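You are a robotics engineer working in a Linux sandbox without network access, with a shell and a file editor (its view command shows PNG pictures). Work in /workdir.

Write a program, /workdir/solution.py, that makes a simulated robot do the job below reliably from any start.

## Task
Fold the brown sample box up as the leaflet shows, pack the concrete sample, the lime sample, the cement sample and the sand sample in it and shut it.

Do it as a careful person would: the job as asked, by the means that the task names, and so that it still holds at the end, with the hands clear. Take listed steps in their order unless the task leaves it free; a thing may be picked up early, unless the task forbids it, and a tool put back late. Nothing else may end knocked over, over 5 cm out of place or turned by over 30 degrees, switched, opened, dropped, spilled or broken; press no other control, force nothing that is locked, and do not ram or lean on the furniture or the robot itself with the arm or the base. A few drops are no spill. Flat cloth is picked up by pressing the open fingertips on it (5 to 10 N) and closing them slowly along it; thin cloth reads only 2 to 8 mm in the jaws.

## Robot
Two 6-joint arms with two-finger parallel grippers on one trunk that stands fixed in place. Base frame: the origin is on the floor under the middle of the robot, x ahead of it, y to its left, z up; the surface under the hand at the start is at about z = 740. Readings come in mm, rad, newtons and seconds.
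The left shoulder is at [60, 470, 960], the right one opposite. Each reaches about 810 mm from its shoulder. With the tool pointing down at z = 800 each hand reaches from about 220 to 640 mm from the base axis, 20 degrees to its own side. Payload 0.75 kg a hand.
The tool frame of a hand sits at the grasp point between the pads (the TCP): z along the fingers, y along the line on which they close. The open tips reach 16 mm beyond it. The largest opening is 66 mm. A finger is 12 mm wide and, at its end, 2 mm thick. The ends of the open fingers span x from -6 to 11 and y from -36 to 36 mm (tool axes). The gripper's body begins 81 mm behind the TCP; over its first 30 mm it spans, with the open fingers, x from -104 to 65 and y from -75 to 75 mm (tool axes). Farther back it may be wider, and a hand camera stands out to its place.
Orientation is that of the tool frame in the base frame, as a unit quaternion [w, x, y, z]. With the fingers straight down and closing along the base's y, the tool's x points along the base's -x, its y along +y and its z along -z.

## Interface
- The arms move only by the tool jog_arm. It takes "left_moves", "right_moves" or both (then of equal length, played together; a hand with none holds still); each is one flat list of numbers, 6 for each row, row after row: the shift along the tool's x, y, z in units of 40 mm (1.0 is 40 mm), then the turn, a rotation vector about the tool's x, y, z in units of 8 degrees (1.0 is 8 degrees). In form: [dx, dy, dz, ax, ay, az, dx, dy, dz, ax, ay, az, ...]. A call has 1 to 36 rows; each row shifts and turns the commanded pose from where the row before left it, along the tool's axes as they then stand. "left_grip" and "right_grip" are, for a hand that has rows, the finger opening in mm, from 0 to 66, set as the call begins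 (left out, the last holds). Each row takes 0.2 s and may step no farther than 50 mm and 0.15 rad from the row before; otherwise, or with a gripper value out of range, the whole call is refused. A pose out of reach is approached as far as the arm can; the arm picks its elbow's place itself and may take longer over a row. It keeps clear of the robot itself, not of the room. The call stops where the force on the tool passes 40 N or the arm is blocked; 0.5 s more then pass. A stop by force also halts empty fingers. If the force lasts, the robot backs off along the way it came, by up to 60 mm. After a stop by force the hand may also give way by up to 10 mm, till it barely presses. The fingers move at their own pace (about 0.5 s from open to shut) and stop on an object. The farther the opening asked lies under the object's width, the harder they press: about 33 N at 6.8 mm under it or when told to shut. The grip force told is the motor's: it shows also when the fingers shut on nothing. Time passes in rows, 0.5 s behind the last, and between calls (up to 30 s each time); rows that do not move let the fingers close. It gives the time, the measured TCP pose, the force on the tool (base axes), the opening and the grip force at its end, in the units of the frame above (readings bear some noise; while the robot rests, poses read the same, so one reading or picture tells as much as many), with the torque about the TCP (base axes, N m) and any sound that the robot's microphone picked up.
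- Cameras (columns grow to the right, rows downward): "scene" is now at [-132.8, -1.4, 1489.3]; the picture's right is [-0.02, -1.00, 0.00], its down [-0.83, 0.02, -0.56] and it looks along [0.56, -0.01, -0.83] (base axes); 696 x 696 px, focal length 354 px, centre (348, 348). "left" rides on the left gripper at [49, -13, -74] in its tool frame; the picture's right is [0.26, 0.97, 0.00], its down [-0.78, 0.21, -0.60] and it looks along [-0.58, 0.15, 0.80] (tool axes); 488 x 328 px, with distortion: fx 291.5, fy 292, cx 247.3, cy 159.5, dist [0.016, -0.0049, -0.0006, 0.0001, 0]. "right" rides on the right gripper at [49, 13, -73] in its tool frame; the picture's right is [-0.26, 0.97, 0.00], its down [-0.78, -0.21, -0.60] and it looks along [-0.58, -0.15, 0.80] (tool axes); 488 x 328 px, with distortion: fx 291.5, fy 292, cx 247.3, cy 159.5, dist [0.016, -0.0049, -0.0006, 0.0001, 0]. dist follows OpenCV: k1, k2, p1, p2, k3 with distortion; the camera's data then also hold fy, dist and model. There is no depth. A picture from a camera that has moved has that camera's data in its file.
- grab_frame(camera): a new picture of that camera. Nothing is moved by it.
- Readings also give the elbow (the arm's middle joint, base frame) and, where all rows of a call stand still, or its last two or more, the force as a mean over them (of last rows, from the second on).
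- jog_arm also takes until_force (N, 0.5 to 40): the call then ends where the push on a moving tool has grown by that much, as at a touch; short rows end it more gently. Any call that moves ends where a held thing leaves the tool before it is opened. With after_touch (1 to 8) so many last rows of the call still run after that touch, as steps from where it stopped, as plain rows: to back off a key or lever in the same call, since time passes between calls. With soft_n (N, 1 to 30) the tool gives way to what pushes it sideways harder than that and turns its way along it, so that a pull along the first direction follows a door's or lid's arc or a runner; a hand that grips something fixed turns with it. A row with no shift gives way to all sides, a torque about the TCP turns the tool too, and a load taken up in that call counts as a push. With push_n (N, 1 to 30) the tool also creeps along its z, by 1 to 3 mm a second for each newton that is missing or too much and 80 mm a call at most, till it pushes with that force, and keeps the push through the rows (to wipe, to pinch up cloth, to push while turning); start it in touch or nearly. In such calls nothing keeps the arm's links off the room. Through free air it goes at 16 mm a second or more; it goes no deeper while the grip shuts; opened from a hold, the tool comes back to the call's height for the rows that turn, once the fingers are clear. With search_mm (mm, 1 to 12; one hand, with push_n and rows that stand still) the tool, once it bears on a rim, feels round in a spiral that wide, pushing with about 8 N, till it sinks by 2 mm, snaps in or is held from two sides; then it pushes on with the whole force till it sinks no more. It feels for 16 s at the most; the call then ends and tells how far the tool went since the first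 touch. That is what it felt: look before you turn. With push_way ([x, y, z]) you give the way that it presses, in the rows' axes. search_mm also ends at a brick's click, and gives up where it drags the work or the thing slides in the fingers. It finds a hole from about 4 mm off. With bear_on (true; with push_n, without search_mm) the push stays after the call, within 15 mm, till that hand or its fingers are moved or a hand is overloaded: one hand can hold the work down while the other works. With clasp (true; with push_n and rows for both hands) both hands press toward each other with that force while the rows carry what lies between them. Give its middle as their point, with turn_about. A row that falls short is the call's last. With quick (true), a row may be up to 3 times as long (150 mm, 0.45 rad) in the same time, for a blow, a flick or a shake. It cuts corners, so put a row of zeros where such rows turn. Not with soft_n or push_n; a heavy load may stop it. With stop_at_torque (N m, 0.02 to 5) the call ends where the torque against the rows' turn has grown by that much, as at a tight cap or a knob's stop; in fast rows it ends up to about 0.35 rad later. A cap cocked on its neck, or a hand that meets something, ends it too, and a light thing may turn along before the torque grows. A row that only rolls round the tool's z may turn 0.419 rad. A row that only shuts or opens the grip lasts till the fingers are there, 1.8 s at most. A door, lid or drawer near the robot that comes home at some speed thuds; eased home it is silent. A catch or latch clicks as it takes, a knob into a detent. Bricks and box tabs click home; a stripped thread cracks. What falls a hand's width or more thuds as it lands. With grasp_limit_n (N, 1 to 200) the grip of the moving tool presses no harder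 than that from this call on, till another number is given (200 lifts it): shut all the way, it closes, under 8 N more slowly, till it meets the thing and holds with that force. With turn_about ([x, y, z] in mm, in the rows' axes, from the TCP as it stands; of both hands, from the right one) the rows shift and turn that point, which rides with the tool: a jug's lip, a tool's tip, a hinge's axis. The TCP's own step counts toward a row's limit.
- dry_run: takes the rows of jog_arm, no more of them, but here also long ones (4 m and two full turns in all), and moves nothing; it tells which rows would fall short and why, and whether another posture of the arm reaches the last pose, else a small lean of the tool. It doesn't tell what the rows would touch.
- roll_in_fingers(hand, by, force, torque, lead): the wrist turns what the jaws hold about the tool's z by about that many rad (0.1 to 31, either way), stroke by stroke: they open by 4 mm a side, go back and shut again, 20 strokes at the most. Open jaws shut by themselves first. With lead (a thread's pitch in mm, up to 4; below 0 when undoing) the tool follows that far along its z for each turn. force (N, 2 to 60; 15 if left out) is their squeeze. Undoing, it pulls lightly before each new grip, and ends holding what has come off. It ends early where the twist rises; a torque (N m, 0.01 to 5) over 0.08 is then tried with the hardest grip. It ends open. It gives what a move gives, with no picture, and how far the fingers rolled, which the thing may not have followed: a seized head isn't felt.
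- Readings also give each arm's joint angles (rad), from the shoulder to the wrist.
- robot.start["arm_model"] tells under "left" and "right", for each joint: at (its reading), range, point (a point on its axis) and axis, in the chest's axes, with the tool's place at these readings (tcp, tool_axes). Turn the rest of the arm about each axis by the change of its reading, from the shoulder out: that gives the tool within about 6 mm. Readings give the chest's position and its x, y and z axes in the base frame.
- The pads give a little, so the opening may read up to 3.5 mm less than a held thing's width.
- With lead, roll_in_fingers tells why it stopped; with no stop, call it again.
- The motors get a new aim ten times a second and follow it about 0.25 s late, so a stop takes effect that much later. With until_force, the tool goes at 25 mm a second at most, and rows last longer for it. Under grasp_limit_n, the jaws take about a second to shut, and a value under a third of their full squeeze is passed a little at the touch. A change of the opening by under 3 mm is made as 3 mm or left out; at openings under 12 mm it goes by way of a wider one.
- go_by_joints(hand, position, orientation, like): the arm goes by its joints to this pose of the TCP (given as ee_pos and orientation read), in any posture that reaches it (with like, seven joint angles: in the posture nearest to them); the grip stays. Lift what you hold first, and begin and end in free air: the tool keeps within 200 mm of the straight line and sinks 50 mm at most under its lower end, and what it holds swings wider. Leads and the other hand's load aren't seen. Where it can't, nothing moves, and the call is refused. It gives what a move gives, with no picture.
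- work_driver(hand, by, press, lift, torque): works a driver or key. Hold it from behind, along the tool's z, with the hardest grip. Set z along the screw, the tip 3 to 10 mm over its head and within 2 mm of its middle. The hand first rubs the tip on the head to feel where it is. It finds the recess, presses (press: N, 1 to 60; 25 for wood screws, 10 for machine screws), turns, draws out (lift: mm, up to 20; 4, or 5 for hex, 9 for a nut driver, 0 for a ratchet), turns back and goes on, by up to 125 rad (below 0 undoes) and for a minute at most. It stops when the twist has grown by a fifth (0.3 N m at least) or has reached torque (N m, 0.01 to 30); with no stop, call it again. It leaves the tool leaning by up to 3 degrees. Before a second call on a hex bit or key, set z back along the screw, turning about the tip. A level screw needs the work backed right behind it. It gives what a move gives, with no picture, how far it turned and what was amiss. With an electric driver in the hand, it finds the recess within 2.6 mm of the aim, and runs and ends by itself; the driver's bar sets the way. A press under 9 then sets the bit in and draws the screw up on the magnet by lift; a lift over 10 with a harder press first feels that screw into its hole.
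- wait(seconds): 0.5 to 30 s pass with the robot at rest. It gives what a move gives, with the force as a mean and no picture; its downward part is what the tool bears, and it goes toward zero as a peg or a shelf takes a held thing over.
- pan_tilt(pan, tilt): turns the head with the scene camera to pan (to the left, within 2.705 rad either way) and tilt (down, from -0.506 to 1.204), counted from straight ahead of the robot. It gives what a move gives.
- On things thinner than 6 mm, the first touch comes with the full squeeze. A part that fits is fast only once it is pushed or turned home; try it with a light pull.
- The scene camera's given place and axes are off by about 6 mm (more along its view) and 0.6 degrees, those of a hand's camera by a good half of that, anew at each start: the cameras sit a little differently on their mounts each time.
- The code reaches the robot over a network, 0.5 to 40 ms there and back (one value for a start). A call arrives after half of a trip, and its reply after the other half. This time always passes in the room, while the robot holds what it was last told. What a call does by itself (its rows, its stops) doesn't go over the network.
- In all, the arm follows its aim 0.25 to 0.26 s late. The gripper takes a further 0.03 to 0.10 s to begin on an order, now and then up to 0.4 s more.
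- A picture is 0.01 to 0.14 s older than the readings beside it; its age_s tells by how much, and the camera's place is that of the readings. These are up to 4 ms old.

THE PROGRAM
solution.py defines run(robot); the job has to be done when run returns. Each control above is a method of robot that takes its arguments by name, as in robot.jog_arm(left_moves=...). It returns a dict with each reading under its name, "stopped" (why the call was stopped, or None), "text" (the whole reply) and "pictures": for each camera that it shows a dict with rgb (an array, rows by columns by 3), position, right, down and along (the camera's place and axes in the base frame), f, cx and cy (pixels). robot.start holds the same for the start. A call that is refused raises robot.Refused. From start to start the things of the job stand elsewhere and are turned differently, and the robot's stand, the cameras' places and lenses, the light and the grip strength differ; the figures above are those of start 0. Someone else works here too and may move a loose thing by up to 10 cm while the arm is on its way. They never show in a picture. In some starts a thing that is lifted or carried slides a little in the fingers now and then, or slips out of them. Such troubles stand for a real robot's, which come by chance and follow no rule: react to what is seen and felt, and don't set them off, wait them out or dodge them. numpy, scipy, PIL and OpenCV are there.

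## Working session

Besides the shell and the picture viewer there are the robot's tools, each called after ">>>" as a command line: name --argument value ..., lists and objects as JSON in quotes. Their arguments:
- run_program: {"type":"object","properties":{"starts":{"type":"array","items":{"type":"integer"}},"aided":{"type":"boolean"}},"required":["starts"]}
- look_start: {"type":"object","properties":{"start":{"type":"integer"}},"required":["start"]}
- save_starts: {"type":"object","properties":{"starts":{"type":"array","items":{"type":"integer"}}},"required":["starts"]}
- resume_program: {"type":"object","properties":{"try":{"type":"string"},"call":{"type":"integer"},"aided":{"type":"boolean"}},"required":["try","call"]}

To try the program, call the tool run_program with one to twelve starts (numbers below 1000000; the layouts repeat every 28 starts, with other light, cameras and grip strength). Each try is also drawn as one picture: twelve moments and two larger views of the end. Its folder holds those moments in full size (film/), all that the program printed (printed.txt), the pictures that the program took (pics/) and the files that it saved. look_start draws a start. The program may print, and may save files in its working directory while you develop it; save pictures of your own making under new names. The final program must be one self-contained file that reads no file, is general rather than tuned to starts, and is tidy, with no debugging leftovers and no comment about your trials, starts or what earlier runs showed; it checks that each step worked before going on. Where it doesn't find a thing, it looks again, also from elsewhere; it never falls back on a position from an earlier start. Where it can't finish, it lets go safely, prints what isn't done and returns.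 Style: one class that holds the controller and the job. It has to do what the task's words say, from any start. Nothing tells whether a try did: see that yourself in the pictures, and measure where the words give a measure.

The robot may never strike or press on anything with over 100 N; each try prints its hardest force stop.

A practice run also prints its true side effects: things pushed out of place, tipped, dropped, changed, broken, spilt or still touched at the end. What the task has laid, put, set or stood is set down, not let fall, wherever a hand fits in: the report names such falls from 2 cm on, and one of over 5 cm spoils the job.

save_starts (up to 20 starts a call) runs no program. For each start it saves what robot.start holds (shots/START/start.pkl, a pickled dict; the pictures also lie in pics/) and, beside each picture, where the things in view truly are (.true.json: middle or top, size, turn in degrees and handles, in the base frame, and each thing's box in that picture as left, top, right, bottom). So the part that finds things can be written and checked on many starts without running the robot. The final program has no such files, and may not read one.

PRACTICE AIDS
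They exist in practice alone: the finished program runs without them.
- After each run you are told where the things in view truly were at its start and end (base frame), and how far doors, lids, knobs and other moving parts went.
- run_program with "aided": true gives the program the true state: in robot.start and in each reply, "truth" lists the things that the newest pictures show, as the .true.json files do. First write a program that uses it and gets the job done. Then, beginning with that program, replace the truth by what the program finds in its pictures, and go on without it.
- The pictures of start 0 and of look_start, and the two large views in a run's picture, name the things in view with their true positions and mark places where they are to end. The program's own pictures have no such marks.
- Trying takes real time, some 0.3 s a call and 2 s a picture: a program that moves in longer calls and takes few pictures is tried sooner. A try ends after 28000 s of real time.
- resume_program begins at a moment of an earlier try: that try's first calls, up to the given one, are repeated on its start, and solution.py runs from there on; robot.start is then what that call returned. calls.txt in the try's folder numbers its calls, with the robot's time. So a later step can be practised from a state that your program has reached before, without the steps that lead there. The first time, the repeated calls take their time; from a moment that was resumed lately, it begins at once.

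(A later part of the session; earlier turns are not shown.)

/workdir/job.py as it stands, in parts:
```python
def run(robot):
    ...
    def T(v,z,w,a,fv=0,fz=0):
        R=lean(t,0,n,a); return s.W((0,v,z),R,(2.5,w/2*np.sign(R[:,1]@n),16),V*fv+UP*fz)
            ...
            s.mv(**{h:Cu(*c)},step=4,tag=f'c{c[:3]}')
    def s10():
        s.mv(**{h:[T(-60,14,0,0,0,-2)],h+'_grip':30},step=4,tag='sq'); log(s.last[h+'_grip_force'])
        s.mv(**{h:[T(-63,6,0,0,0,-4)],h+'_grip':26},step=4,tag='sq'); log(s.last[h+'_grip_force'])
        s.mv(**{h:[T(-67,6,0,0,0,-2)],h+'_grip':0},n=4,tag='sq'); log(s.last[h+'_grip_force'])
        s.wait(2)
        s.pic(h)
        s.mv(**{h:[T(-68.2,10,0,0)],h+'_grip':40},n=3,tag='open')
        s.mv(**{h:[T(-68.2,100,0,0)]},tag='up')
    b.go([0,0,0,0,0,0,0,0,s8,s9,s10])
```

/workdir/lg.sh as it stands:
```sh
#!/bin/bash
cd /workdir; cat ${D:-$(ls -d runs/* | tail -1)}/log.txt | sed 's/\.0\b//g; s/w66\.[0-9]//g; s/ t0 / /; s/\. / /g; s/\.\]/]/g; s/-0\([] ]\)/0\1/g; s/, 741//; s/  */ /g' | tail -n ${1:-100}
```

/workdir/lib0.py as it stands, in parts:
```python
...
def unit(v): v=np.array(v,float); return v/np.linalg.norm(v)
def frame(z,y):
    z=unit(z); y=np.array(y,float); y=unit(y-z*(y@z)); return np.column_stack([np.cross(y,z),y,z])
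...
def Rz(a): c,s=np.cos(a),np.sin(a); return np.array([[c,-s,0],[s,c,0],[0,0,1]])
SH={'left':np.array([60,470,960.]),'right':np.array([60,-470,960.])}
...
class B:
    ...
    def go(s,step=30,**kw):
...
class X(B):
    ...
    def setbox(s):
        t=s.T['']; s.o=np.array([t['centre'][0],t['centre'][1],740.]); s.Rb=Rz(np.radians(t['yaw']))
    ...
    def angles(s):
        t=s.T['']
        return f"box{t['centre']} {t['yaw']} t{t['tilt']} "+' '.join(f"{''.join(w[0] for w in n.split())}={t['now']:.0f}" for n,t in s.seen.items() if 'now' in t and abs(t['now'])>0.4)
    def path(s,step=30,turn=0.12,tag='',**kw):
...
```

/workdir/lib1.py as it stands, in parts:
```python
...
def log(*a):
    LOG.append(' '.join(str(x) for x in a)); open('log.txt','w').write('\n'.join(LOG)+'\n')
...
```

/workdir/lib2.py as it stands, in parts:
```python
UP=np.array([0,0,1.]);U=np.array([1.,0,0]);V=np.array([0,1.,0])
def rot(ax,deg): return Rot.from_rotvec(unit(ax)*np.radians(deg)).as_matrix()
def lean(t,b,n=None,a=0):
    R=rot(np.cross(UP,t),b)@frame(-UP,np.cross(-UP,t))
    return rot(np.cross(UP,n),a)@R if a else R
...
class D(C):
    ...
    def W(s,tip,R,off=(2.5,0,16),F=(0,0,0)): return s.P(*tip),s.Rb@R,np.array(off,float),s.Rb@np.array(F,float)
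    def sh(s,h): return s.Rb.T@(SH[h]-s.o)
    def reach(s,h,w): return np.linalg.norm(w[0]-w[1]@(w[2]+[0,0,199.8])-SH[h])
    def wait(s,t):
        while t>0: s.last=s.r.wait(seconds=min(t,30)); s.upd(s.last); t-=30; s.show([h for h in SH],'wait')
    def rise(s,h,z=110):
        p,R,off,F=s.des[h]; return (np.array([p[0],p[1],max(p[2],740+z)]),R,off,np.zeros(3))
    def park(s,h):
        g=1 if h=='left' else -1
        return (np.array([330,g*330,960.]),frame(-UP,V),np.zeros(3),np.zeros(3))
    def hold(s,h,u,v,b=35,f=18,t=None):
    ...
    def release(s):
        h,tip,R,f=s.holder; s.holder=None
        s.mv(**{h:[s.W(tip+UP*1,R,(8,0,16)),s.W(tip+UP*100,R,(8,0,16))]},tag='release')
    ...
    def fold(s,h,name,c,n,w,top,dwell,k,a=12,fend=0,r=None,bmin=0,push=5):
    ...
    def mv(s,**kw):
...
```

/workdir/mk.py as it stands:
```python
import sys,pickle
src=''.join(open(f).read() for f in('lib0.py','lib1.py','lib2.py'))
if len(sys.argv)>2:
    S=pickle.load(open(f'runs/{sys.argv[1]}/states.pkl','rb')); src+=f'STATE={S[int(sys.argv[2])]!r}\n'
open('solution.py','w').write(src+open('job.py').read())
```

```bash
cd /workdir && python3 - <<'E'
import pickle
D=pickle.load(open('runs/025_start0/data.pkl','rb'))
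for d in D[-3:]: print({k:v for k,v in d[3].items() if k!='truth' and not k.startswith(('left','chest'))})
for t in D[-1][3]['truth']: print(t)
E
cat runs/025_start0/calls.txt | tail -8; ls runs/025_start0/pics
```

```text
{'stopped': None, 'clock': 328.9, 'right_ee_pos': [381.2, -129.4, 761.3], 'right_orientation': [0.001, 0.046, 0.999, -0.001], 'right_contact_force': [3.6, 5.4, 0.7], 'right_ft_torque': [-0.23, 0.12, 0.22], 'right_width': 8.4, 'right_grip_force': 33.1, 'right_joint angles': [0.815, 0.693, 0.0, 1.571, -0.003, 0.88, 0.909], 'right_elbow': [222.9, -297.0, 1152.9], "right joints allow a turn about the tool's z of": [2.094, -3.84], 'head pan, tilt': [-0.019, 0.981]}
{'stopped': None, 'clock': 332.6, 'right_ee_pos': [379.2, -133.4, 760.6], 'right_orientation': [-0.002, 0.057, 0.998, -0.004], 'right_contact_force': [3.8, 4.6, -5.7], 'right_ft_torque': [0.11, -0.1, -0.02], 'right_width': 40.3, 'right_grip_force': 0.2, 'right_joint angles': [0.813, 0.688, 0.0, 1.585, -0.003, 0.878, 0.927], 'right_elbow': [222.0, -298.1, 1154.2], "right joints allow a turn about the tool's z of": [2.094, -3.84], 'head pan, tilt': [-0.019, 0.981]}
{'stopped': None, 'clock': 333.7, 'right_ee_pos': [381.1, -132.7, 851.8], 'right_orientation': [-0.001, 0.058, 0.998, -0.002], 'right_contact_force': [-0.3, 0.4, -4.3], 'right_ft_torque': [0.12, -0.04, 0.0], 'right_width': 40.3, 'right_grip_force': 0.1, 'right_joint angles': [0.81, 0.52, 0.0, 1.532, -0.002, 1.094, 0.927], 'right_elbow': [197.8, -324.3, 1191.0], "right joints allow a turn about the tool's z of": [2.094, -3.84], 'head pan, tilt': [-0.019, 0.981]}
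{'name': 'brown sample box', 'centre': [390.0, -65.0, 741.0], 'size': [183.0, 143.0, 3.0], 'yaw': -6.0, 'tilt': 0, 'foot_top_z': [740.0, 743.0]}
{'name': 'concrete sample', 'centre': [363.0, -315.0, 754.0], 'size': [70.0, 40.0, 28.0], 'yaw': 24.0, 'tilt': 0, 'foot_top_z': [740.0, 768.0]}
{'name': 'brown sample box inside', 'top': [390.0, -63.0, 743.0], 'size': [156.0, 106.0], 'yaw': -6.0}
{'name': 'lime sample', 'centre': [431.0, 248.0, 756.0], 'size': [47.0, 47.0, 32.0], 'yaw': 72.0, 'tilt': 0, 'foot_top_z': [740.0, 772.0]}
{'name': 'cement sample', 'centre': [579.0, -413.0, 756.0], 'size': [47.0, 47.0, 32.0], 'yaw': -174.0, 'tilt': 0, 'foot_top_z': [740.0, 772.0]}
{'name': 'sand sample', 'centre': [308.0, 218.0, 756.0], 'size': [47.0, 47.0, 32.0], 'yaw': -118.0, 'tilt': 0, 'foot_top_z': [740.0, 772.0]}
{'name': 'brown sample box back wall', 'centre': [400.0, 28.0, 742.0], 'moves': 'turns', 'axis': [0.99, -0.1, 0.0], 'pivot': [397.0, 7.0, 741.0], 'now': 0.4, 'shut_open': [90.0, 0.0]}
{'name': 'brown sample box left back ear', 'centre': [329.0, 10.0, 764.0], 'handles': [[348.0, 7.0, 755.0]], 'moves': 'turns', 'axis': [0.03, 0.0, -1.0], 'pivot': [305.0, 13.0, 764.0], 'now': 91.7, 'shut_open': [90.0, 0.0]}
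{'name': 'brown sample box wall top', 'centre': [383.0, -133.0, 786.0], 'moves': 'turns', 'axis': [-0.99, 0.1, 0.0], 'pivot': [382.0, -136.0, 785.0], 'now': 69.8, 'shut_open': [90.0, 0.0]}
{'name': 'brown sample box right back ear', 'centre': [464.0, -6.0, 764.0], 'handles': [[446.0, -5.0, 760.0]], 'moves': 'turns', 'axis': [0.03, 0.0, 1.0], 'pivot': [489.0, -6.0, 764.0], 'now': 94.4, 'shut_open': [90.0, 0.0]}
{'name': 'brown sample box inner wall', 'centre': [383.0, -129.0, 766.0], 'handles': [[383.0, -128.0, 753.0]], 'moves': 'turns', 'axis': [-0.99, 0.1, 0.0], 'pivot': [383.0, -130.0, 787.0], 'now': 108.4, 'shut_open': [90.0, 0.0]}
{'name': 'brown sample box front wall', 'centre': [382.0, -136.0, 763.0], 'moves': 'turns', 'axis': [-0.99, 0.1, 0.0], 'pivot': [382.0, -136.0, 742.0], 'now': 89.7, 'shut_open': [90.0, 0.0]}
{'name': 'brown sample box left side', 'centre': [298.0, -55.0, 763.0], 'moves': 'turns', 'axis': [0.1, 0.99, 0.0], 'pivot': [299.0, -55.0, 741.0], 'now': 88.1, 'shut_open': [90.0, 0.0]}
{'name': 'brown sample box left front ear', 'centre': [318.0, -126.0, 764.0], 'handles': [[339.0, -128.0, 756.0]], 'moves': 'turns', 'axis': [-0.03, 0.0, 1.0], 'pivot': [291.0, -123.0, 764.0], 'now': 89.6, 'shut_open': [90.0, 0.0]}
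{'name': 'brown sample box right front ear', 'centre': [447.0, -139.0, 764.0], 'handles': [[427.0, -137.0, 760.0]], 'moves': 'turns', 'axis': [-0.03, 0.0, -1.0], 'pivot': [474.0, -142.0, 764.0], 'now': 89.6, 'shut_open': [90.0, 0.0]}
{'name': 'brown sample box right side', 'centre': [482.0, -74.0, 763.0], 'moves': 'turns', 'axis': [-0.1, -0.99, 0.0], 'pivot': [481.0, -74.0, 741.0], 'now': 88.1, 'shut_open': [90.0, 0.0]}
91 325.1 s jog_arm
92 326.5 s jog_arm
93 327.6 s jog_arm
94 328.9 s jog_arm
95 331.4 s wait
96 331.4 s grab_frame
97 332.6 s jog_arm
98 333.7 s jog_arm
124_right.json
124_right.png
```

View /workdir/runs/025_start0/film.png

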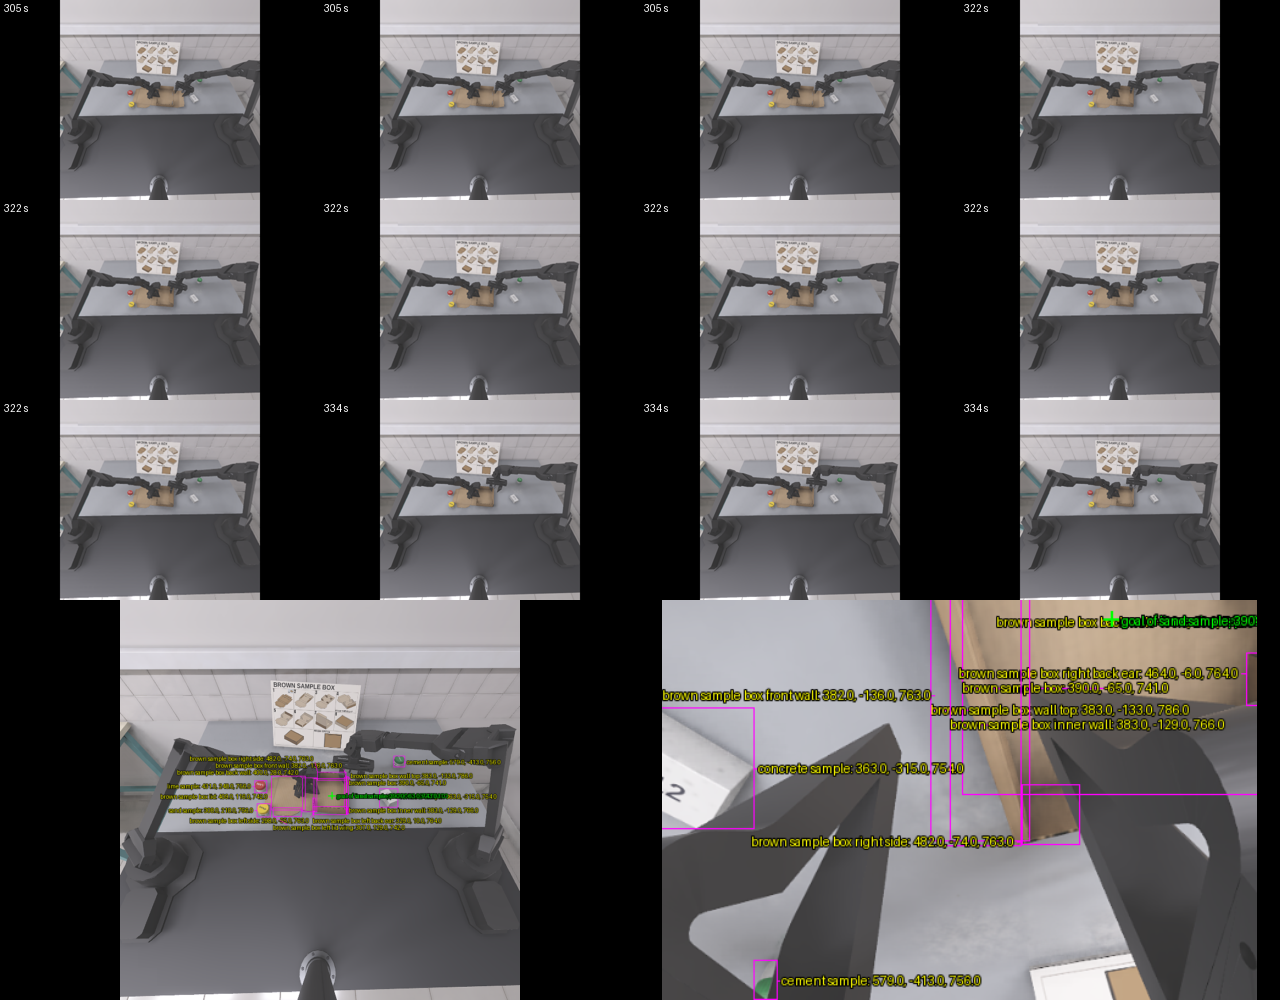

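```bash
cd /workdir && python3 - <<'E'
s=open('job.py').read()
i=s.index("    b.go")
s=s[:i]+'''    def s11():
        t2=V*np.sign(s.sh(h)[1])
        P=lambda z,f=0,u=0:s.W((u,-68,z),lean(t2,0),(2.5,0,16),-UP*f)
        s.mv(**{h:[P(100),P(60)],h+'_grip':0},tag='above')
        for f in (0,5,10,15,22):
            s.mv(**{h:[P(46,f)]},step=5,tag=f'press{f}'); log([k for k in s.last if 'sound' in k], s.last['text'].split('clock')[0])
        s.mv(**{h:[P(46),P(100)]},tag='up')
    b.go([0,0,0,0,0,0,0,0,s8,s9,s10,s11])
'''
open('job.py','w').write(s)
E
python3 mk.py 025_start0 98
```

```text
(no output)
```

>>> resume_program --try "025_start0" --call 98 --aided true

```text
start 0: the program ran to its end; ended at 345 s after 7 calls; force stops 0; side effects: parcel is still touched; picture: runs/026_start0/film.png
truly, at the start (base frame, mm): brown sample box middle [389.0, -81.0, 741.0], turned -6.0 degrees; concrete sample middle [363.0, -315.0, 754.0], turned 24.0 degrees; brown sample box inside top [390.0, -79.0, 743.0], turned -6.0 degrees; lime sample middle [431.0, 248.0, 756.0], turned 72.0 degrees; cement sample middle [579.0, -413.0, 756.0], turned -174.0 degrees; sand sample middle [308.0, 218.0, 756.0], turned -118.0 degrees; brown sample box back wall middle [399.0, 12.0, 741.0], turned to -0.0 degrees (shut 90.0, open 0.0); brown sample box lid middle [407.0, 100.0, 741.0], turned to 0.0 degrees (shut 90.0, open 0.0); brown sample box left back ear middle [286.0, 23.0, 741.0], turned to 0.0 degrees (shut 90.0, open 0.0); brown sample box left lid wing middle [305.0, 113.0, 741.0], turned to 0.0 degrees (shut 90.0, open 0.0); brown sample box inner wall middle [375.0, -223.0, 741.0], turned to 0.0 degrees (shut 90.0, open 0.0); brown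 sample box wall top middle [378.0, -198.0, 741.0], turned to -0.0 degrees (shut 90.0, open 0.0); brown sample box front wall middle [380.0, -174.0, 741.0], turned to -0.0 degrees (shut 90.0, open 0.0); brown sample box left front ear middle [268.0, -164.0, 741.0], turned to -0.0 degrees (shut 90.0, open 0.0); brown sample box left side middle [277.0, -70.0, 741.0], turned to 0.0 degrees (shut 90.0, open 0.0); brown sample box lid flap middle [416.0, 183.0, 741.0], turned to 0.0 degrees (shut 90.0, open 0.0)
truly, at the end (base frame, mm): brown sample box middle [390.0, -65.0, 741.0], turned -6.0 degrees; concrete sample middle [363.0, -315.0, 754.0], turned 24.0 degrees; brown sample box inside top [390.0, -63.0, 743.0], turned -6.0 degrees; lime sample middle [431.0, 248.0, 756.0], turned 72.0 degrees; cement sample middle [579.0, -413.0, 756.0], turned -174.0 degrees; sand sample middle [308.0, 218.0, 756.0], turned -118.0 degrees; brown sample box back wall middle [400.0, 28.0, 742.0], turned to 0.4 degrees (shut 90.0, open 0.0); brown sample box left back ear middle [328.0, 10.0, 765.0], turned to 91.7 degrees (shut 90.0, open 0.0); brown sample box inner wall middle [382.0, -142.0, 788.0], turned to 63.0 degrees (shut 90.0, open 0.0); brown sample box right back ear middle [468.0, -6.0, 767.0], turned to 94.4 degrees (shut 90.0, open 0.0); brown sample box wall top middle [380.0, -162.0, 778.0], turned to 48.6 degrees (shut 90.0, open 0.0); brown sample box front wall middle [381.0, -149.0, 758.0], turned to 50.8 degrees (shut 90.0, open 0.0); brown sample box left side middle [297.0, -55.0, 763.0], turned to 84.4 degrees (shut 90.0, open 0.0); brown sample box left front ear middle [316.0, -127.0, 766.0], turned to 86.7 degrees (shut 90.0, open 0.0); brown sample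 box right front ear middle [452.0, -138.0, 768.0], turned to 93.2 degrees (shut 90.0, open 0.0); brown sample box right side middle [485.0, -75.0, 763.0], turned to 79.1 degrees (shut 90.0, open 0.0)
truly, parts that move: brown sample box back wall turns from 90 (shut) to 0 (open) degrees: -0 at the start, -0 to 0.4 on the way, 0.4 at the end; brown sample box lid turns from 90 (shut) to 0 (open) degrees: 0 at the start, -0.4 to 0 on the way, -0.4 at the end; brown sample box left back ear turns from 90 (shut) to 0 (open) degrees: 0 at the start, 0 to 91.7 on the way, 91.7 at the end; brown sample box left lid wing turns from 90 (shut) to 0 (open) degrees: 0 at the start, 0 to 0 on the way, 0 at the end; brown sample box inner wall turns from 90 (shut) to 0 (open) degrees: 0 at the start, 0 to 109.6 on the way, 63 at the end; brown sample box wall top turns from 90 (shut) to 0 (open) degrees: -0 at the start, -0 to 93.3 on the way, 48.6 at the end; brown sample box front wall turns from 90 (shut) to 0 (open) degrees: -0 at the start, -0 to 89.9 on the way, 50.8 at the end; brown sample box left front ear turns from 90 (shut) to 0 (open) degrees: -0 at the start, -0 to 86.7 on the way, 86.7 at the end
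```

```bash
cd /workdir && ./lg.sh 30 | sed 's/ [lr]be=[0-9.]*//g'
```

```text
=== stage 11 begins after call 98
[338] above CLEAR[7 144 142] r at[0.1 -67.9 57.9] e[0.1 0.1 -2.1] r[0 0 0] F[0 1 2] w0 box[390, -65] -6 iw=63 wt=48 fw=51 ls=84 rs=79 
[339] press0 CLEAR[1 130 137] r at[-2.5 -66 46.6] e[-2.5 2 0.6] r[0 0 1] F[-3 -4 8] w0 box[390, -65] -6 iw=67 wt=51 fw=53 ls=86 rs=85 
[] 
[340] press5 CLEAR[5 130 137] r at[-2.6 -65.6 43.8] e[-2.6 2.4 -2.2] r[0 0 1] F[0 1 10] w0 box[390, -65] -6 iw=70 wt=54 fw=53 ls=90 rs=90 
[] 
[341] press10 CLEAR[5 130 137] r at[-2.6 -65.6 43.6] e[-2.6 2.4 -2.4] r[0 0 1] F[-2 -2 15] w0 box[390, -65] -6 iw=70 wt=54 fw=53 ls=90 rs=90 
[] 
[342] press15 CLEAR[5 130 137] r at[-2.6 -65.7 43.5] e[-2.6 2.3 -2.5] r[0 0 1] F[-2 -2 19] w0 box[390, -65] -6 iw=70 wt=54 fw=53 ls=90 rs=90 
[] 
[343] press22 CLEAR[5 130 137] r at[-2.5 -65.7 43.4] e[-2.5 2.3 -2.6] r[0 0 1] F[2 2 28] w0 box[390, -65] -6 iw=70 wt=54 fw=53 ls=90 rs=90 
[] 
[345] up CLEAR[5 130 137] r at[-1.9 -65.2 96.7] e[-1.9 2.8 -3.3] r[0 0 1] F[0 0 -4] w0 box[390, -65] -6 iw=63 wt=49 fw=51 ls=84 rs=79 
=== stage 12 begins after call 105
```

```bash
cd /workdir && sed -i "s/{t\['now'\]:.0f}/{t['now']:.1f}/" lib0.py && python3 - <<'E'
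s=open('job.py').read()
i=s.index("    def s10():")
s=s[:i]+'''    def s10():
        s.mv(**{h:[T(-60,14,0,0,0,-2)],h+'_grip':30},step=4,tag='sq'); log(s.last[h+'_grip_force'])
        s.mv(**{h:[T(-63,8,0,0,0,-4)],h+'_grip':26},step=4,tag='sq'); log(s.last[h+'_grip_force'])
        for w in (22,19,16,13,10,7,4):
            s.mv(**{h:[T(-73+w/2+2,8,0,0,0,-4)],h+'_grip':w},n=2,tag=f'sq{w}'); log(s.last[h+'_grip_force'],s.last.get('sound'))
        s.mv(**{h:[T(-68,8,0,0,0,-15)]},n=2,tag=f'down'); log(s.last[h+'_grip_force'],s.last.get('sound'))
        for g in (15,8,4):
            s.mv(**{h:[T(-68,8,0,0,0,-15)],h+'_grip':0},n=4,tag=f'lim{g}',grasp_limit_n=g); log(s.last[h+'_grip_force'],s.last.get('sound'))
        s.mv(**{h:[T(-68.2,8,0,0)],h+'_grip':24},n=3,tag='open',grasp_limit_n=200)
        s.wait(5); s.wait(10)
    b.go([0,0,0,0,0,0,0,0,s8,s9,s10])
'''
open('job.py','w').write(s)
E
python3 mk.py 024_start0 91
```

```text
(no output)
```

>>> resume_program --try "024_start0" --call 91 --aided true

```text
start 0: the program ran to its end; ended at 358 s after 16 calls; force stops 0; side effects: parcel is still touched; picture: runs/027_start0/film.png
truly, at the start (base frame, mm): brown sample box middle [389.0, -81.0, 741.0], turned -6.0 degrees; concrete sample middle [363.0, -315.0, 754.0], turned 24.0 degrees; brown sample box inside top [390.0, -79.0, 743.0], turned -6.0 degrees; lime sample middle [431.0, 248.0, 756.0], turned 72.0 degrees; cement sample middle [579.0, -413.0, 756.0], turned -174.0 degrees; sand sample middle [308.0, 218.0, 756.0], turned -118.0 degrees; brown sample box back wall middle [399.0, 12.0, 741.0], turned to -0.0 degrees (shut 90.0, open 0.0); brown sample box lid middle [407.0, 100.0, 741.0], turned to 0.0 degrees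 (shut 90.0, open 0.0); brown sample box left back ear middle [286.0, 23.0, 741.0], turned to 0.0 degrees (shut 90.0, open 0.0); brown sample box left lid wing middle [305.0, 113.0, 741.0], turned to 0.0 degrees (shut 90.0, open 0.0); brown sample box inner wall middle [375.0, -223.0, 741.0], turned to 0.0 degrees (shut 90.0, open 0.0); brown sample box wall top middle [378.0, -198.0, 741.0], turned to -0.0 degrees (shut 90.0, open 0.0); brown sample box front wall middle [380.0, -174.0, 741.0], turned to -0.0 degrees (shut 90.0, open 0.0); brown sample box left front ear middle [268.0, -164.0, 741.0], turned to -0.0 degrees (shut 90.0, open 0.0); brown sample box left side middle [277.0, -70.0, 741.0], turned to 0.0 degrees (shut 90.0, open 0.0); brown sample box lid flap middle [416.0, 183.0, 741.0], turned to 0.0 degrees (shut 90.0, open 0.0)
truly, at the end (base frame, mm): brown sample box middle [390.0, -65.0, 741.0], turned -6.0 degrees; concrete sample middle [363.0, -315.0, 754.0], turned 24.0 degrees; brown sample box inside top [390.0, -63.0, 743.0], turned -6.0 degrees; lime sample middle [431.0, 248.0, 756.0], turned 72.0 degrees; cement sample middle [579.0, -413.0, 756.0], turned -174.0 degrees; sand sample middle [308.0, 218.0, 756.0], turned -118.0 degrees; brown sample box front wall middle [382.0, -136.0, 763.0], turned to 89.6 degrees (shut 90.0, open 0.0); brown sample box inner wall middle [383.0, -129.0, 765.0], turned to 105.0 degrees (shut 90.0, open 0.0); brown sample box wall top middle [383.0, -133.0, 786.0], turned to 73.7 degrees (shut 90.0, open 0.0); brown sample box back wall middle [400.0, 28.0, 742.0], turned to 0.4 degrees (shut 90.0, open 0.0); brown sample box left back ear middle [330.0, 10.0, 763.0], turned to 91.7 degrees (shut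 90.0, open 0.0); brown sample box right back ear middle [464.0, -6.0, 763.0], turned to 94.4 degrees (shut 90.0, open 0.0); brown sample box left side middle [298.0, -55.0, 763.0], turned to 88.3 degrees (shut 90.0, open 0.0); brown sample box right side middle [481.0, -74.0, 763.0], turned to 88.3 degrees (shut 90.0, open 0.0); brown sample box lid middle [409.0, 116.0, 742.0], turned to -0.4 degrees (shut 90.0, open 0.0); brown sample box left lid wing middle [307.0, 129.0, 742.0], turned to 0.0 degrees (shut 90.0, open 0.0)
truly, parts that move: brown sample box back wall turns from 90 (shut) to 0 (open) degrees: -0 at the start, -0 to 0.4 on the way, 0.4 at the end; brown sample box lid turns from 90 (shut) to 0 (open) degrees: 0 at the start, -0.4 to 0 on the way, -0.4 at the end; brown sample box left back ear turns from 90 (shut) to 0 (open) degrees: 0 at the start, 0 to 91.7 on the way, 91.7 at the end; brown sample box left lid wing turns from 90 (shut) to 0 (open) degrees: 0 at the start, 0 to 0 on the way, 0 at the end; brown sample box inner wall turns from 90 (shut) to 0 (open) degrees: 0 at the start, 0 to 109.4 on the way, 105 at the end; brown sample box wall top turns from 90 (shut) to 0 (open) degrees: -0 at the start, -0 to 93 on the way, 73.7 at the end; brown sample box front wall turns from 90 (shut) to 0 (open) degrees: -0 at the start, -0 to 89.9 on the way, 89.6 at the end; brown sample box left front ear turns from 90 (shut) to 0 (open) degrees: -0 at the start, -0 to -0 on the way, -0 at the end
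```

```bash
cd /workdir && ./lg.sh 40 | sed 's/ [lr][bf]e=[0-9.]*//g'
```

```text
=== stage 10 begins after call 91
[326] sq r at[1.1 -55.7 15.2] e[1.1 4.3 1.2] r[0 -1 0] F[-3 -3 5] w29.9 box[390, -65] -6 iw=61.2 wt=86.5 fw=87.5 ls=89 rs=89 
0.6
[327] sq r at[-1.2 -58.2 6.8] e[-1.2 4.8 -1.2] r[0 0 0] F[2 4 5] w26.4 box[390, -65] -6 iw=66.3 fw=88.5 wt=93 ls=89.3 rs=89.3 
1.9
[329] sq22 r at[-1.4 -57.3 6.2] e[-1.4 2.7 -1.8] r[0 0 1] F[-4 -4 5] w23.5 box[390, -65] -6 iw=66.6 fw=88.5 wt=92.9 ls=89.4 rs=89.3 
8.6 None
[330] sq19 r at[-1.4 -58.1 6.2] e[-1.4 3.4 -1.8] r[0 0 1] F[4 5 6] w21.5 box[390, -65] -6 iw=74.3 fw=88.4 wt=87.8 ls=89 rs=88.9 
13.4 None
[331] sq16 r at[-1.4 -59.2 6.2] e[-1.4 3.8 -1.8] r[0 0 1] F[4 5 -2] w18.8 box[390, -65] -6 iw=84.3 fw=88.4 wt=81.4 ls=88.6 rs=88.4 
15.5 None
[333] sq13 r at[-1.3 -61.2 6.5] e[-1.3 3.3 -1.5] r[0 0 1] F[3 7 0] w15.1 box[390, -65] -6 iw=97.5 fw=88.9 wt=73.6 ls=88.1 rs=88 
11.4 None
[334] sq10 r at[-1.2 -63.4 6.2] e[-1.2 2.6 -1.8] r[0 0 1] F[5 7 1] w10.7 box[390, -65] -6 fw=89.8 iw=108.1 wt=69.7 ls=88 rs=88 
5.7 None
[335] sq7 r at[-1.5 -63.8 6.1] e[-1.5 3.7 -1.9] r[0 0 1] F[7 10 0] w9 box[390, -65] -6 fw=89.9 iw=109.4 wt=70.7 ls=88.2 rs=88.2 
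10.6 None
[336] sq4 r at[-1.6 -63.8 6.1] e[-1.6 5.2 -1.9] r[0 0 1] F[6 10 -3] w8.7 box[390, -65] -6 fw=89.9 iw=109.4 wt=70.8 ls=88.2 rs=88.2 
18.9 None
[337] down r at[-1.6 -63.9 6 ] e[-1.6 4.1 -2 ] r[0 0 1] F[1 1 6] w8.7 box[390, -65] -6 fw=89.9 iw=109 wt=71.2 ls=88.2 rs=88.2 
18.6 None
[338] lim15 r at[-1.6 -63.9 6 ] e[-1.6 4.1 -2 ] r[0 0 1] F[1 2 7] w8.7 box[390, -65] -6 fw=89.9 iw=108.9 wt=71.2 ls=88.2 rs=88.2 
16.6 None
[340] lim8 r at[-1.7 -63.9 5.9] e[-1.7 4.1 -2.1] r[0 0 1] F[1 3 7] w9.3 box[390, -65] -6 fw=89.9 iw=108.3 wt=71.8 ls=88.2 rs=88.2 
8 None
[341] lim4 r at[-1.8 -64 5.7] e[-1.8 4 -2.3] r[0 0 1] F[1 3 6] w9.6 box[390, -65] -6 fw=89.8 iw=107 wt=73.2 ls=88.3 rs=88.3 
4.9 None
[342] open r at[-2.4 -67.1 2.8] e[-2.4 1.1 -5.2] r[-1 0 0] F[1 2 -4] w23.5 box[390, -65] -6 fw=89.6 iw=105.4 wt=73.2 ls=88.3 rs=88.3 
[348] wait l at[-1.9 54.8 2.1] e[-2.3 2.8 -0.9] r[3 -4 -5] F[0 -1 28] w0 r at[-1.4 -66.2 4.5] e[-1.4 2 -3.5] r[0 0 0] F[2 2 -2] w23.5 box[390, -65] -6 fw=89.6 iw=105.2 wt=73.5 ls=88.3 rs=88.3 
[358] wait l at[-1.8 54.8 2.1] e[-2.2 2.8 -0.9] r[3 -4 -5] F[-1 0 27] w0 r at[-0.7 -65.2 6.2] e[-0.7 3 -1.8] r[0 0 0] F[0 2 -2] w23.5 box[390, -65] -6 fw=89.6 iw=105 wt=73.7 ls=88.3 rs=88.3 
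=== stage 11 begins after call 107
```

```bash
cd /workdir && python3 - <<'E'
s=open('job.py').read()
i=s.index("    b.go")
s=s[:i]+'''    def s11():
        t2=V*np.sign(s.sh(h)[1])
        s.mv(**{h:[T(-67,8,0,0),T(-67,80,0,0)]},tag='up')
        s.release(); s.mv(**{L:s.park(L)},step=45)
        P=lambda z,f=0,u=0:s.W((u,-66,z),lean(t2,0),(2.5,0,16),-UP*f)
        s.mv(**{h:[P(80),P(56)],h+'_grip':40},tag='above')
        for f in (0,5,10,15,22,28):
            s.mv(**{h:[P(46,f)]},step=5,tag=f'press{f}'); log([k for k in s.last if 'sound' in k], s.last['text'].split('clock')[0])
        s.mv(**{h:[P(46),P(100)]},tag='up')
        s.wait(5)
    b.go([0,0,0,0,0,0,0,0,s8,s9,s10,s11])
'''
open('job.py','w').write(s)
E
python3 mk.py 027_start0 107
```

```text
(no output)
```

>>> resume_program --try "027_start0" --call 107 --aided true

```text
start 0: the program ran to its end; ended at 385 s after 12 calls; force stops 0; side effects: none; picture: runs/028_start0/film.png
truly, at the start (base frame, mm): brown sample box middle [389.0, -81.0, 741.0], turned -6.0 degrees; concrete sample middle [363.0, -315.0, 754.0], turned 24.0 degrees; brown sample box inside top [390.0, -79.0, 743.0], turned -6.0 degrees; lime sample middle [431.0, 248.0, 756.0], turned 72.0 degrees; cement sample middle [579.0, -413.0, 756.0], turned -174.0 degrees; sand sample middle [308.0, 218.0, 756.0], turned -118.0 degrees; brown sample box back wall middle [399.0, 12.0, 741.0], turned to -0.0 degrees (shut 90.0, open 0.0); brown sample box lid middle [407.0, 100.0, 741.0], turned to 0.0 degrees (shut 90.0, open 0.0); brown sample box left back ear middle [286.0, 23.0, 741.0], turned to 0.0 degrees (shut 90.0, open 0.0); brown sample box left lid wing middle [305.0, 113.0, 741.0],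 turned to 0.0 degrees (shut 90.0, open 0.0); brown sample box inner wall middle [375.0, -223.0, 741.0], turned to 0.0 degrees (shut 90.0, open 0.0); brown sample box wall top middle [378.0, -198.0, 741.0], turned to -0.0 degrees (shut 90.0, open 0.0); brown sample box front wall middle [380.0, -174.0, 741.0], turned to -0.0 degrees (shut 90.0, open 0.0); brown sample box left front ear middle [268.0, -164.0, 741.0], turned to -0.0 degrees (shut 90.0, open 0.0); brown sample box left side middle [277.0, -70.0, 741.0], turned to 0.0 degrees (shut 90.0, open 0.0); brown sample box lid flap middle [416.0, 183.0, 741.0], turned to 0.0 degrees (shut 90.0, open 0.0)
truly, at the end (base frame, mm): brown sample box middle [388.0, -65.0, 742.0], turned -6.0 degrees; concrete sample middle [363.0, -315.0, 754.0], turned 24.0 degrees; brown sample box inside top [389.0, -63.0, 743.0], turned -6.0 degrees; lime sample middle [431.0, 248.0, 756.0], turned 72.0 degrees; cement sample middle [579.0, -413.0, 756.0], turned -174.0 degrees; sand sample middle [308.0, 218.0, 756.0], turned -118.0 degrees; brown sample box wall top middle [381.0, -133.0, 785.0], turned to 87.5 degrees (shut 90.0, open 0.0); brown sample box inner wall middle [382.0, -129.0, 764.0], turned to 91.5 degrees (shut 90.0, open 0.0); brown sample box front wall middle [381.0, -137.0, 763.0], turned to 89.3 degrees (shut 90.0, open 0.0); brown sample box left side middle [297.0, -55.0, 763.0], turned to 89.0 degrees (shut 90.0, open 0.0); brown sample box right side middle [480.0, -75.0, 763.0], turned to 89.0 degrees (shut 90.0, open 0.0); brown sample box right back ear middle [463.0, -6.0, 763.0], turned to 94.4 degrees (shut 90.0, open 0.0); brown sample box left back ear middle [329.0, 9.0, 763.0], turned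 to 91.7 degrees (shut 90.0, open 0.0); brown sample box back wall middle [398.0, 28.0, 742.0], turned to -0.1 degrees (shut 90.0, open 0.0); brown sample box lid middle [408.0, 115.0, 741.0], turned to 0.1 degrees (shut 90.0, open 0.0); brown sample box lid flap middle [417.0, 198.0, 741.0], turned to 0.0 degrees (shut 90.0, open 0.0)
truly, parts that move: brown sample box back wall turns from 90 (shut) to 0 (open) degrees: -0 at the start, -0.1 to 0.4 on the way, -0.1 at the end; brown sample box lid turns from 90 (shut) to 0 (open) degrees: 0 at the start, -0.4 to 0.1 on the way, 0.1 at the end; brown sample box left back ear turns from 90 (shut) to 0 (open) degrees: 0 at the start, 0 to 91.7 on the way, 91.7 at the end; brown sample box left lid wing turns from 90 (shut) to 0 (open) degrees: 0 at the start, 0 to 0 on the way, 0 at the end; brown sample box inner wall turns from 90 (shut) to 0 (open) degrees: 0 at the start, 0 to 109.4 on the way, 91.5 at the end; brown sample box wall top turns from 90 (shut) to 0 (open) degrees: -0 at the start, -0 to 93 on the way, 87.5 at the end; brown sample box front wall turns from 90 (shut) to 0 (open) degrees: -0 at the start, -0 to 89.9 on the way, 89.3 at the end; brown sample box left front ear turns from 90 (shut) to 0 (open) degrees: -0 at the start, -0 to -0 on the way, -0 at the end
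```

```bash
cd /workdir && ./lg.sh 40 | sed 's/ [lr][bf]e=[0-9.]*//g'
```

```text
=== stage 11 begins after call 107
[360] up r at[-1.2 -65.3 76.2] e[-1.2 1.7 -3.8] r[0 0 0] F[0 0 -4] w23.5 box[390, -65] -6 wt=73.7 iw=105 fw=89.6 ls=88.3 rs=88.3 
[362] release CLEAR[39 23 151] l at[-2.6 56.4 98.1] e[-2.6 1.4 -4.9] r[0 1 0] F[-1 0 -5] w0 box[390, -64] -6 wt=73.7 iw=105 fw=89.6 ls=88.3 rs=88.3 
[367] l at[-109.2 386.2 218.6] e[-3.3 0.2 -1.4] r[-1 0 0] F[3 -1 -4] w0 box[390, -64] -6 wt=73.7 iw=105 fw=89.6 rs=88.3 ls=88.3 
[371] above r at[0.3 -64.5 54.8] e[0.3 1.5 -1.2] r[0 0 0] F[1 0 2] w39.4 box[390, -64] -6 wt=73.7 iw=105 fw=89.6 ls=88.3 rs=88.3 
[372] press0 r at[0.1 -64.3 46.6] e[0.1 1.7 0.6] r[0 0 0] F[1 0 6] w39.4 box[390, -64] -6 wt=76.9 iw=101.9 fw=89.6 ls=88.4 rs=88.4 
[] 
[372] press5 r at[0.2 -64.2 46 ] e[0.2 1.8 0 ] r[0 0 0] F[-3 -4 13] w39.4 box[390, -64] -6 wt=80.8 iw=98.2 fw=89.5 ls=88.6 rs=88.6 heard: click, click
[] 
[373] press10 r at[0.3 -63.9 45.9] e[0.3 2.1 -0.1] r[0 0 0] F[-2 -4 17] w39.4 box[390, -64] -6 wt=80.8 iw=98.2 fw=89.7 ls=88.6 rs=88.6 
[] 
[374] press15 r at[0.3 -63.9 45.8] e[0.3 2.1 -0.2] r[0 0 0] F[0 0 21] w39.4 box[390, -64] -6 wt=81.5 iw=97.5 fw=89.7 ls=88.6 rs=88.6 
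[] 
[375] press22 r at[0.4 -63.8 45.3] e[0.4 2.2 -0.7] r[0 0 0] F[0 -2 27] w39.4 box[390, -64] -6 wt=85.4 iw=93.7 fw=89.7 ls=88.8 rs=88.8 
[] 
[376] press28 r at[0.4 -63.8 45.1] e[0.4 2.2 -0.9] r[0 0 0] F[2 1 32] w39.4 box[390, -64, 742] -6 wt=86.8 iw=92.2 fw=89.6 ls=88.9 rs=88.9 
[] 
[379] up r at[-0.4 -64.3 95.4] e[-0.4 1.7 -4.6] r[0 0 1] F[0 0 -4] w39.4 box[388, -65, 742] -6 wt=87.5 iw=91.5 fw=89.3 ls=89 rs=89 
[385] wait l at[-108.7 386.8 221 ] e[-2.8 0.9 1 ] r[-1 0 0] F[2 -1 -2] w0 r at[0 -63.8 97.7] e[0 2.2 -2.3] r[0 0 1] F[1 1 -4] w39.4 box[388, -65, 742] -6 wt=87.5 iw=91.5 fw=89.3 ls=89 rs=89 
=== stage 12 begins after call 119
```

```bash
cd /workdir && sed -i "s/{t\['now'\]:.1f}/{t['now']:.0f}/" lib0.py && cat >> lib2.py <<'E'
def _carry(s,h,name,to,yaw=None,zc=70):
    t=s.T[name]; p=np.array([*t['centre'][:2],740.]); y=V
    if 'concrete' in name: y=Rz(np.radians(t['yaw']))@V; y=y*np.sign(y[1])
    d=SH[h]-p; d[2]=0
    def G(p,z,y):
        d=SH[h]-p; d[2]=0; d=unit(d); b=0
        while True:
            R=rot(np.cross(UP,d),b)@frame(-UP,y); w=(p+UP*z,R,np.array([2.5,0,16]),np.zeros(3))
            if s.reach(h,w)<585: return w
            b+=3
    y2=y if yaw is None else yaw
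    s.mv(**{h:[s.rise(h),G(p,110,y),G(p,12,y)],h+'_grip':66},step=35,tag='pick')
    s.mv(**{h:G(p,12,y),h+'_grip':0},n=4,tag='grip',grasp_limit_n=15)
    q=np.array([to[0],to[1],740.])
    s.mv(**{h:[G(p,zc,y),G(q,zc,y2),G(q,to[2]+14,y2)]},step=25,tag='carry')
    s.mv(**{h:G(q,to[2]+13,y2),h+'_grip':s.last[h+'_width']+9},n=3,tag='drop',grasp_limit_n=200)
    s.mv(**{h:G(q,110,y2)},tag='up')
D.carry=_carry
E
cat > job.py <<'E'
def run(robot):
    b=D(robot); F,L=b.F,b.L
    s=b
    def s12():
        s.mv(**{F:s.park(F)},step=45)
        s.carry(L,'lime sample',(480,400,0),zc=25); s.carry(L,'sand sample',(330,400,0),zc=25)
    def s13():
        s.setbox(); s.hold(F,-45,185,b=44,f=18); s.setbox()
        s.fold(L,'right lid wing',(87,188),U,36.5,172,1,.2,bmin=20,fend=3,push=6)
    def s14():
        s.mv(**{L:s.park(L)},step=45)
        s.setbox(); s.hold(F,45,185,b=44,f=18); s.setbox()
        s.fold(L,'left lid wing',(-87,188),-U,36.5,172,1,.2,bmin=20,fend=3,push=6)
    def s15():
        s.mv(**{L:s.park(L)},step=45)
        s.setbox(); s.hold(F,0,150,b=44,f=18); s.setbox()
        s.fold(L,'lid flap',(0,247.8),V,34.2,115,1,.3,push=6)
        s.release(); s.mv(**{L:s.park(L),F:s.park(F)},step=45)
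    b.go([0]*12+[s12,s13,s14,s15])
E
python3 mk.py 028_start0 119
```

```text
(no output)
```

>>> resume_program --try "028_start0" --call 119 --aided true

```text
start 0: the program crashed; ended at 473 s after 33 calls; force stops 0; side effects: parcel lid is still touched; parcel right back ear is still touched; parcel right dust is still touched; picture: runs/029_start0/film.png
truly, at the start (base frame, mm): brown sample box middle [389.0, -81.0, 741.0], turned -6.0 degrees; concrete sample middle [363.0, -315.0, 754.0], turned 24.0 degrees; brown sample box inside top [390.0, -79.0, 743.0], turned -6.0 degrees; lime sample middle [431.0, 248.0, 756.0], turned 72.0 degrees; cement sample middle [579.0, -413.0, 756.0], turned -174.0 degrees; sand sample middle [308.0, 218.0, 756.0], turned -118.0 degrees; brown sample box back wall middle [399.0, 12.0, 741.0], turned to -0.0 degrees (shut 90.0, open 0.0); brown sample box lid middle [407.0, 100.0, 741.0], turned to 0.0 degrees (shut 90.0, open 0.0); brown sample box left back ear middle [286.0, 23.0, 741.0], turned to 0.0 degrees (shut 90.0, open 0.0); brown sample box left lid wing middle [305.0, 113.0, 741.0], turned to 0.0 degrees (shut 90.0, open 0.0); brown sample box inner wall middle [375.0, -223.0, 741.0], turned to 0.0 degrees (shut 90.0, open 0.0); brown sample box wall top middle [378.0, -198.0, 741.0], turned to -0.0 degrees (shut 90.0, open 0.0); brown sample box front wall middle [380.0, -174.0, 741.0], turned to -0.0 degrees (shut 90.0, open 0.0); brown sample box left front ear middle [268.0, -164.0, 741.0], turned to -0.0 degrees (shut 90.0, open 0.0); brown sample box left side middle [277.0, -70.0, 741.0], turned to 0.0 degrees (shut 90.0, open 0.0); brown sample box lid flap middle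 [416.0, 183.0, 741.0], turned to 0.0 degrees (shut 90.0, open 0.0)
truly, at the end (base frame, mm): brown sample box middle [388.0, -65.0, 742.0], turned -6.0 degrees; concrete sample middle [363.0, -315.0, 754.0], turned 24.0 degrees; brown sample box inside top [388.0, -63.0, 743.0], turned -6.0 degrees; lime sample middle [478.0, 399.0, 756.0], turned 72.0 degrees; cement sample middle [579.0, -413.0, 756.0], turned -174.0 degrees; sand sample middle [326.0, 399.0, 756.0], turned -119.0 degrees; brown sample box right lid wing middle [494.0, 110.0, 757.0], turned to 85.7 degrees (shut 90.0, open 0.0); brown sample box lid middle [406.0, 116.0, 741.0], turned to 0.1 degrees (shut 90.0, open 0.0); brown sample box left lid wing middle [304.0, 129.0, 741.0], turned to 0.3 degrees (shut 90.0, open 0.0); brown sample box lid flap middle [414.0, 199.0, 741.0], turned to 0.3 degrees (shut 90.0, open 0.0); brown sample box back wall middle [397.0, 28.0, 741.0], turned to -0.2 degrees (shut 90.0, open 0.0); brown sample box right back ear middle [463.0, -14.0, 763.0], turned to 114.1 degrees (shut 90.0, open 0.0); brown sample box left back ear middle [328.0, 9.0, 763.0], turned to 91.6 degrees (shut 90.0, open 0.0); brown sample box right side middle [480.0, -74.0, 763.0], turned to 88.9 degrees (shut 90.0, open 0.0); brown sample box left side middle [297.0, -56.0, 763.0], turned to 88.9 degrees (shut 90.0, open 0.0); brown sample box inner wall middle [382.0, -129.0, 764.0], turned to 91.6 degrees (shut 90.0, open 0.0)
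truly, parts that move: brown sample box back wall turns from 90 (shut) to 0 (open) degrees: -0 at the start, -0.2 to 0.4 on the way, -0.2 at the end; brown sample box lid turns from 90 (shut) to 0 (open) degrees: 0 at the start, -0.4 to 0.2 on the way, 0.1 at the end; brown sample box left back ear turns from 90 (shut) to 0 (open) degrees: 0 at the start, 0 to 91.7 on the way, 91.6 at the end; brown sample box left lid wing turns from 90 (shut) to 0 (open) degrees: 0 at the start, 0 to 0.3 on the way, 0.3 at the end; brown sample box inner wall turns from 90 (shut) to 0 (open) degrees: 0 at the start, 0 to 105 on the way, 91.6 at the end; brown sample box wall top turns from 90 (shut) to 0 (open) degrees: -0 at the start, -0 to 87.5 on the way, 87.5 at the end; brown sample box front wall turns from 90 (shut) to 0 (open) degrees: -0 at the start, -0 to 89.7 on the way, 89.3 at the end; brown sample box left front ear turns from 90 (shut) to 0 (open) degrees: -0 at the start, -0 to -0 on the way, -0 at the end
UNREACH right [442.53  85.9  710.52] [ 0.85  1.22  0.85  0.78  0.6  -1.24]
UNREACH right [440.23  81.11 701.38] [ 0.85  1.23  0.86  0.75  0.6  -1.24]
UNREACH right [433.16  85.09 700.98] [ 0.86  1.23  0.86  0.76  0.61 -1.24]
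UNREACH right [426.05  88.98 700.58] [ 0.87  1.23  0.86  0.76  0.61 -1.24]
UNREACH right [418.9   92.79 700.19] [ 0.88  1.23  0.86  0.76  0.61 -1.24]
UNREACH right [411.71  96.51 699.81] [ 0.89  1.23  0.86  0.77  0.62 -1.24]
UNREACH right [421.29  91.53 700.32] [ 0.88  1.23  0.86  0.76  0.61 -1.24]
UNREACH right [430.79  86.4  700.85] [ 0.87  1.23  0.86  0.76  0.61 -1.24]
UNREACH right [440.23  81.11 701.38] [ 0.85  1.23  0.86  0.75  0.6  -1.24]
UNREACH right [440.23  81.11 701.38] [ 0.85  1.23  0.86  0.75  0.6  -1.24]
UNREACH right [440.23  81.11 701.38] [ 0.85  1.23  0.86  0.75  0.6  -1.24]
UNREACH right [440.23  81.11 701.38] [ 0.85  1.23  0.86  0.75  0.6  -1.24]
UNREACH right [440.23  81.11 701.38] [ 0.85  1.23  0.86  0.75  0.6  -1.24]
UNREACH right [440.23  81.11 701.38] [ 0.85  1.23  0.86  0.75  0.6  -1.24]
Traceback (most recent call last):
  File "solution.py", line 344, in run
    b.go([0]*12+[s12,s13,s14,s15])
    ~~~~^^^^^^^^^^^^^^^^^^^^^^^^^^
  File "solution.py", line 187, in go
    s.stage=i; s.mark(); f()
                         ~^^
  File "solution.py", line 338, in s14
    s.fold(L,'left lid wing',(-87,188),-U,36.5,172,1,.2,bmin=20,fend=3,push=6)
    ~~~~~~^^^^^^^^^^^^^^^^^^^^^^^^^^^^^^^^^^^^^^^^^^^^^^^^^^^^^^^^^^^^^^^^^^^^
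  File "solution.py", line 232, in fold
    assert s.T[name]['now']>top-25
           ^^^^^^^^^^^^^^^^^^^^^^^
AssertionError
```

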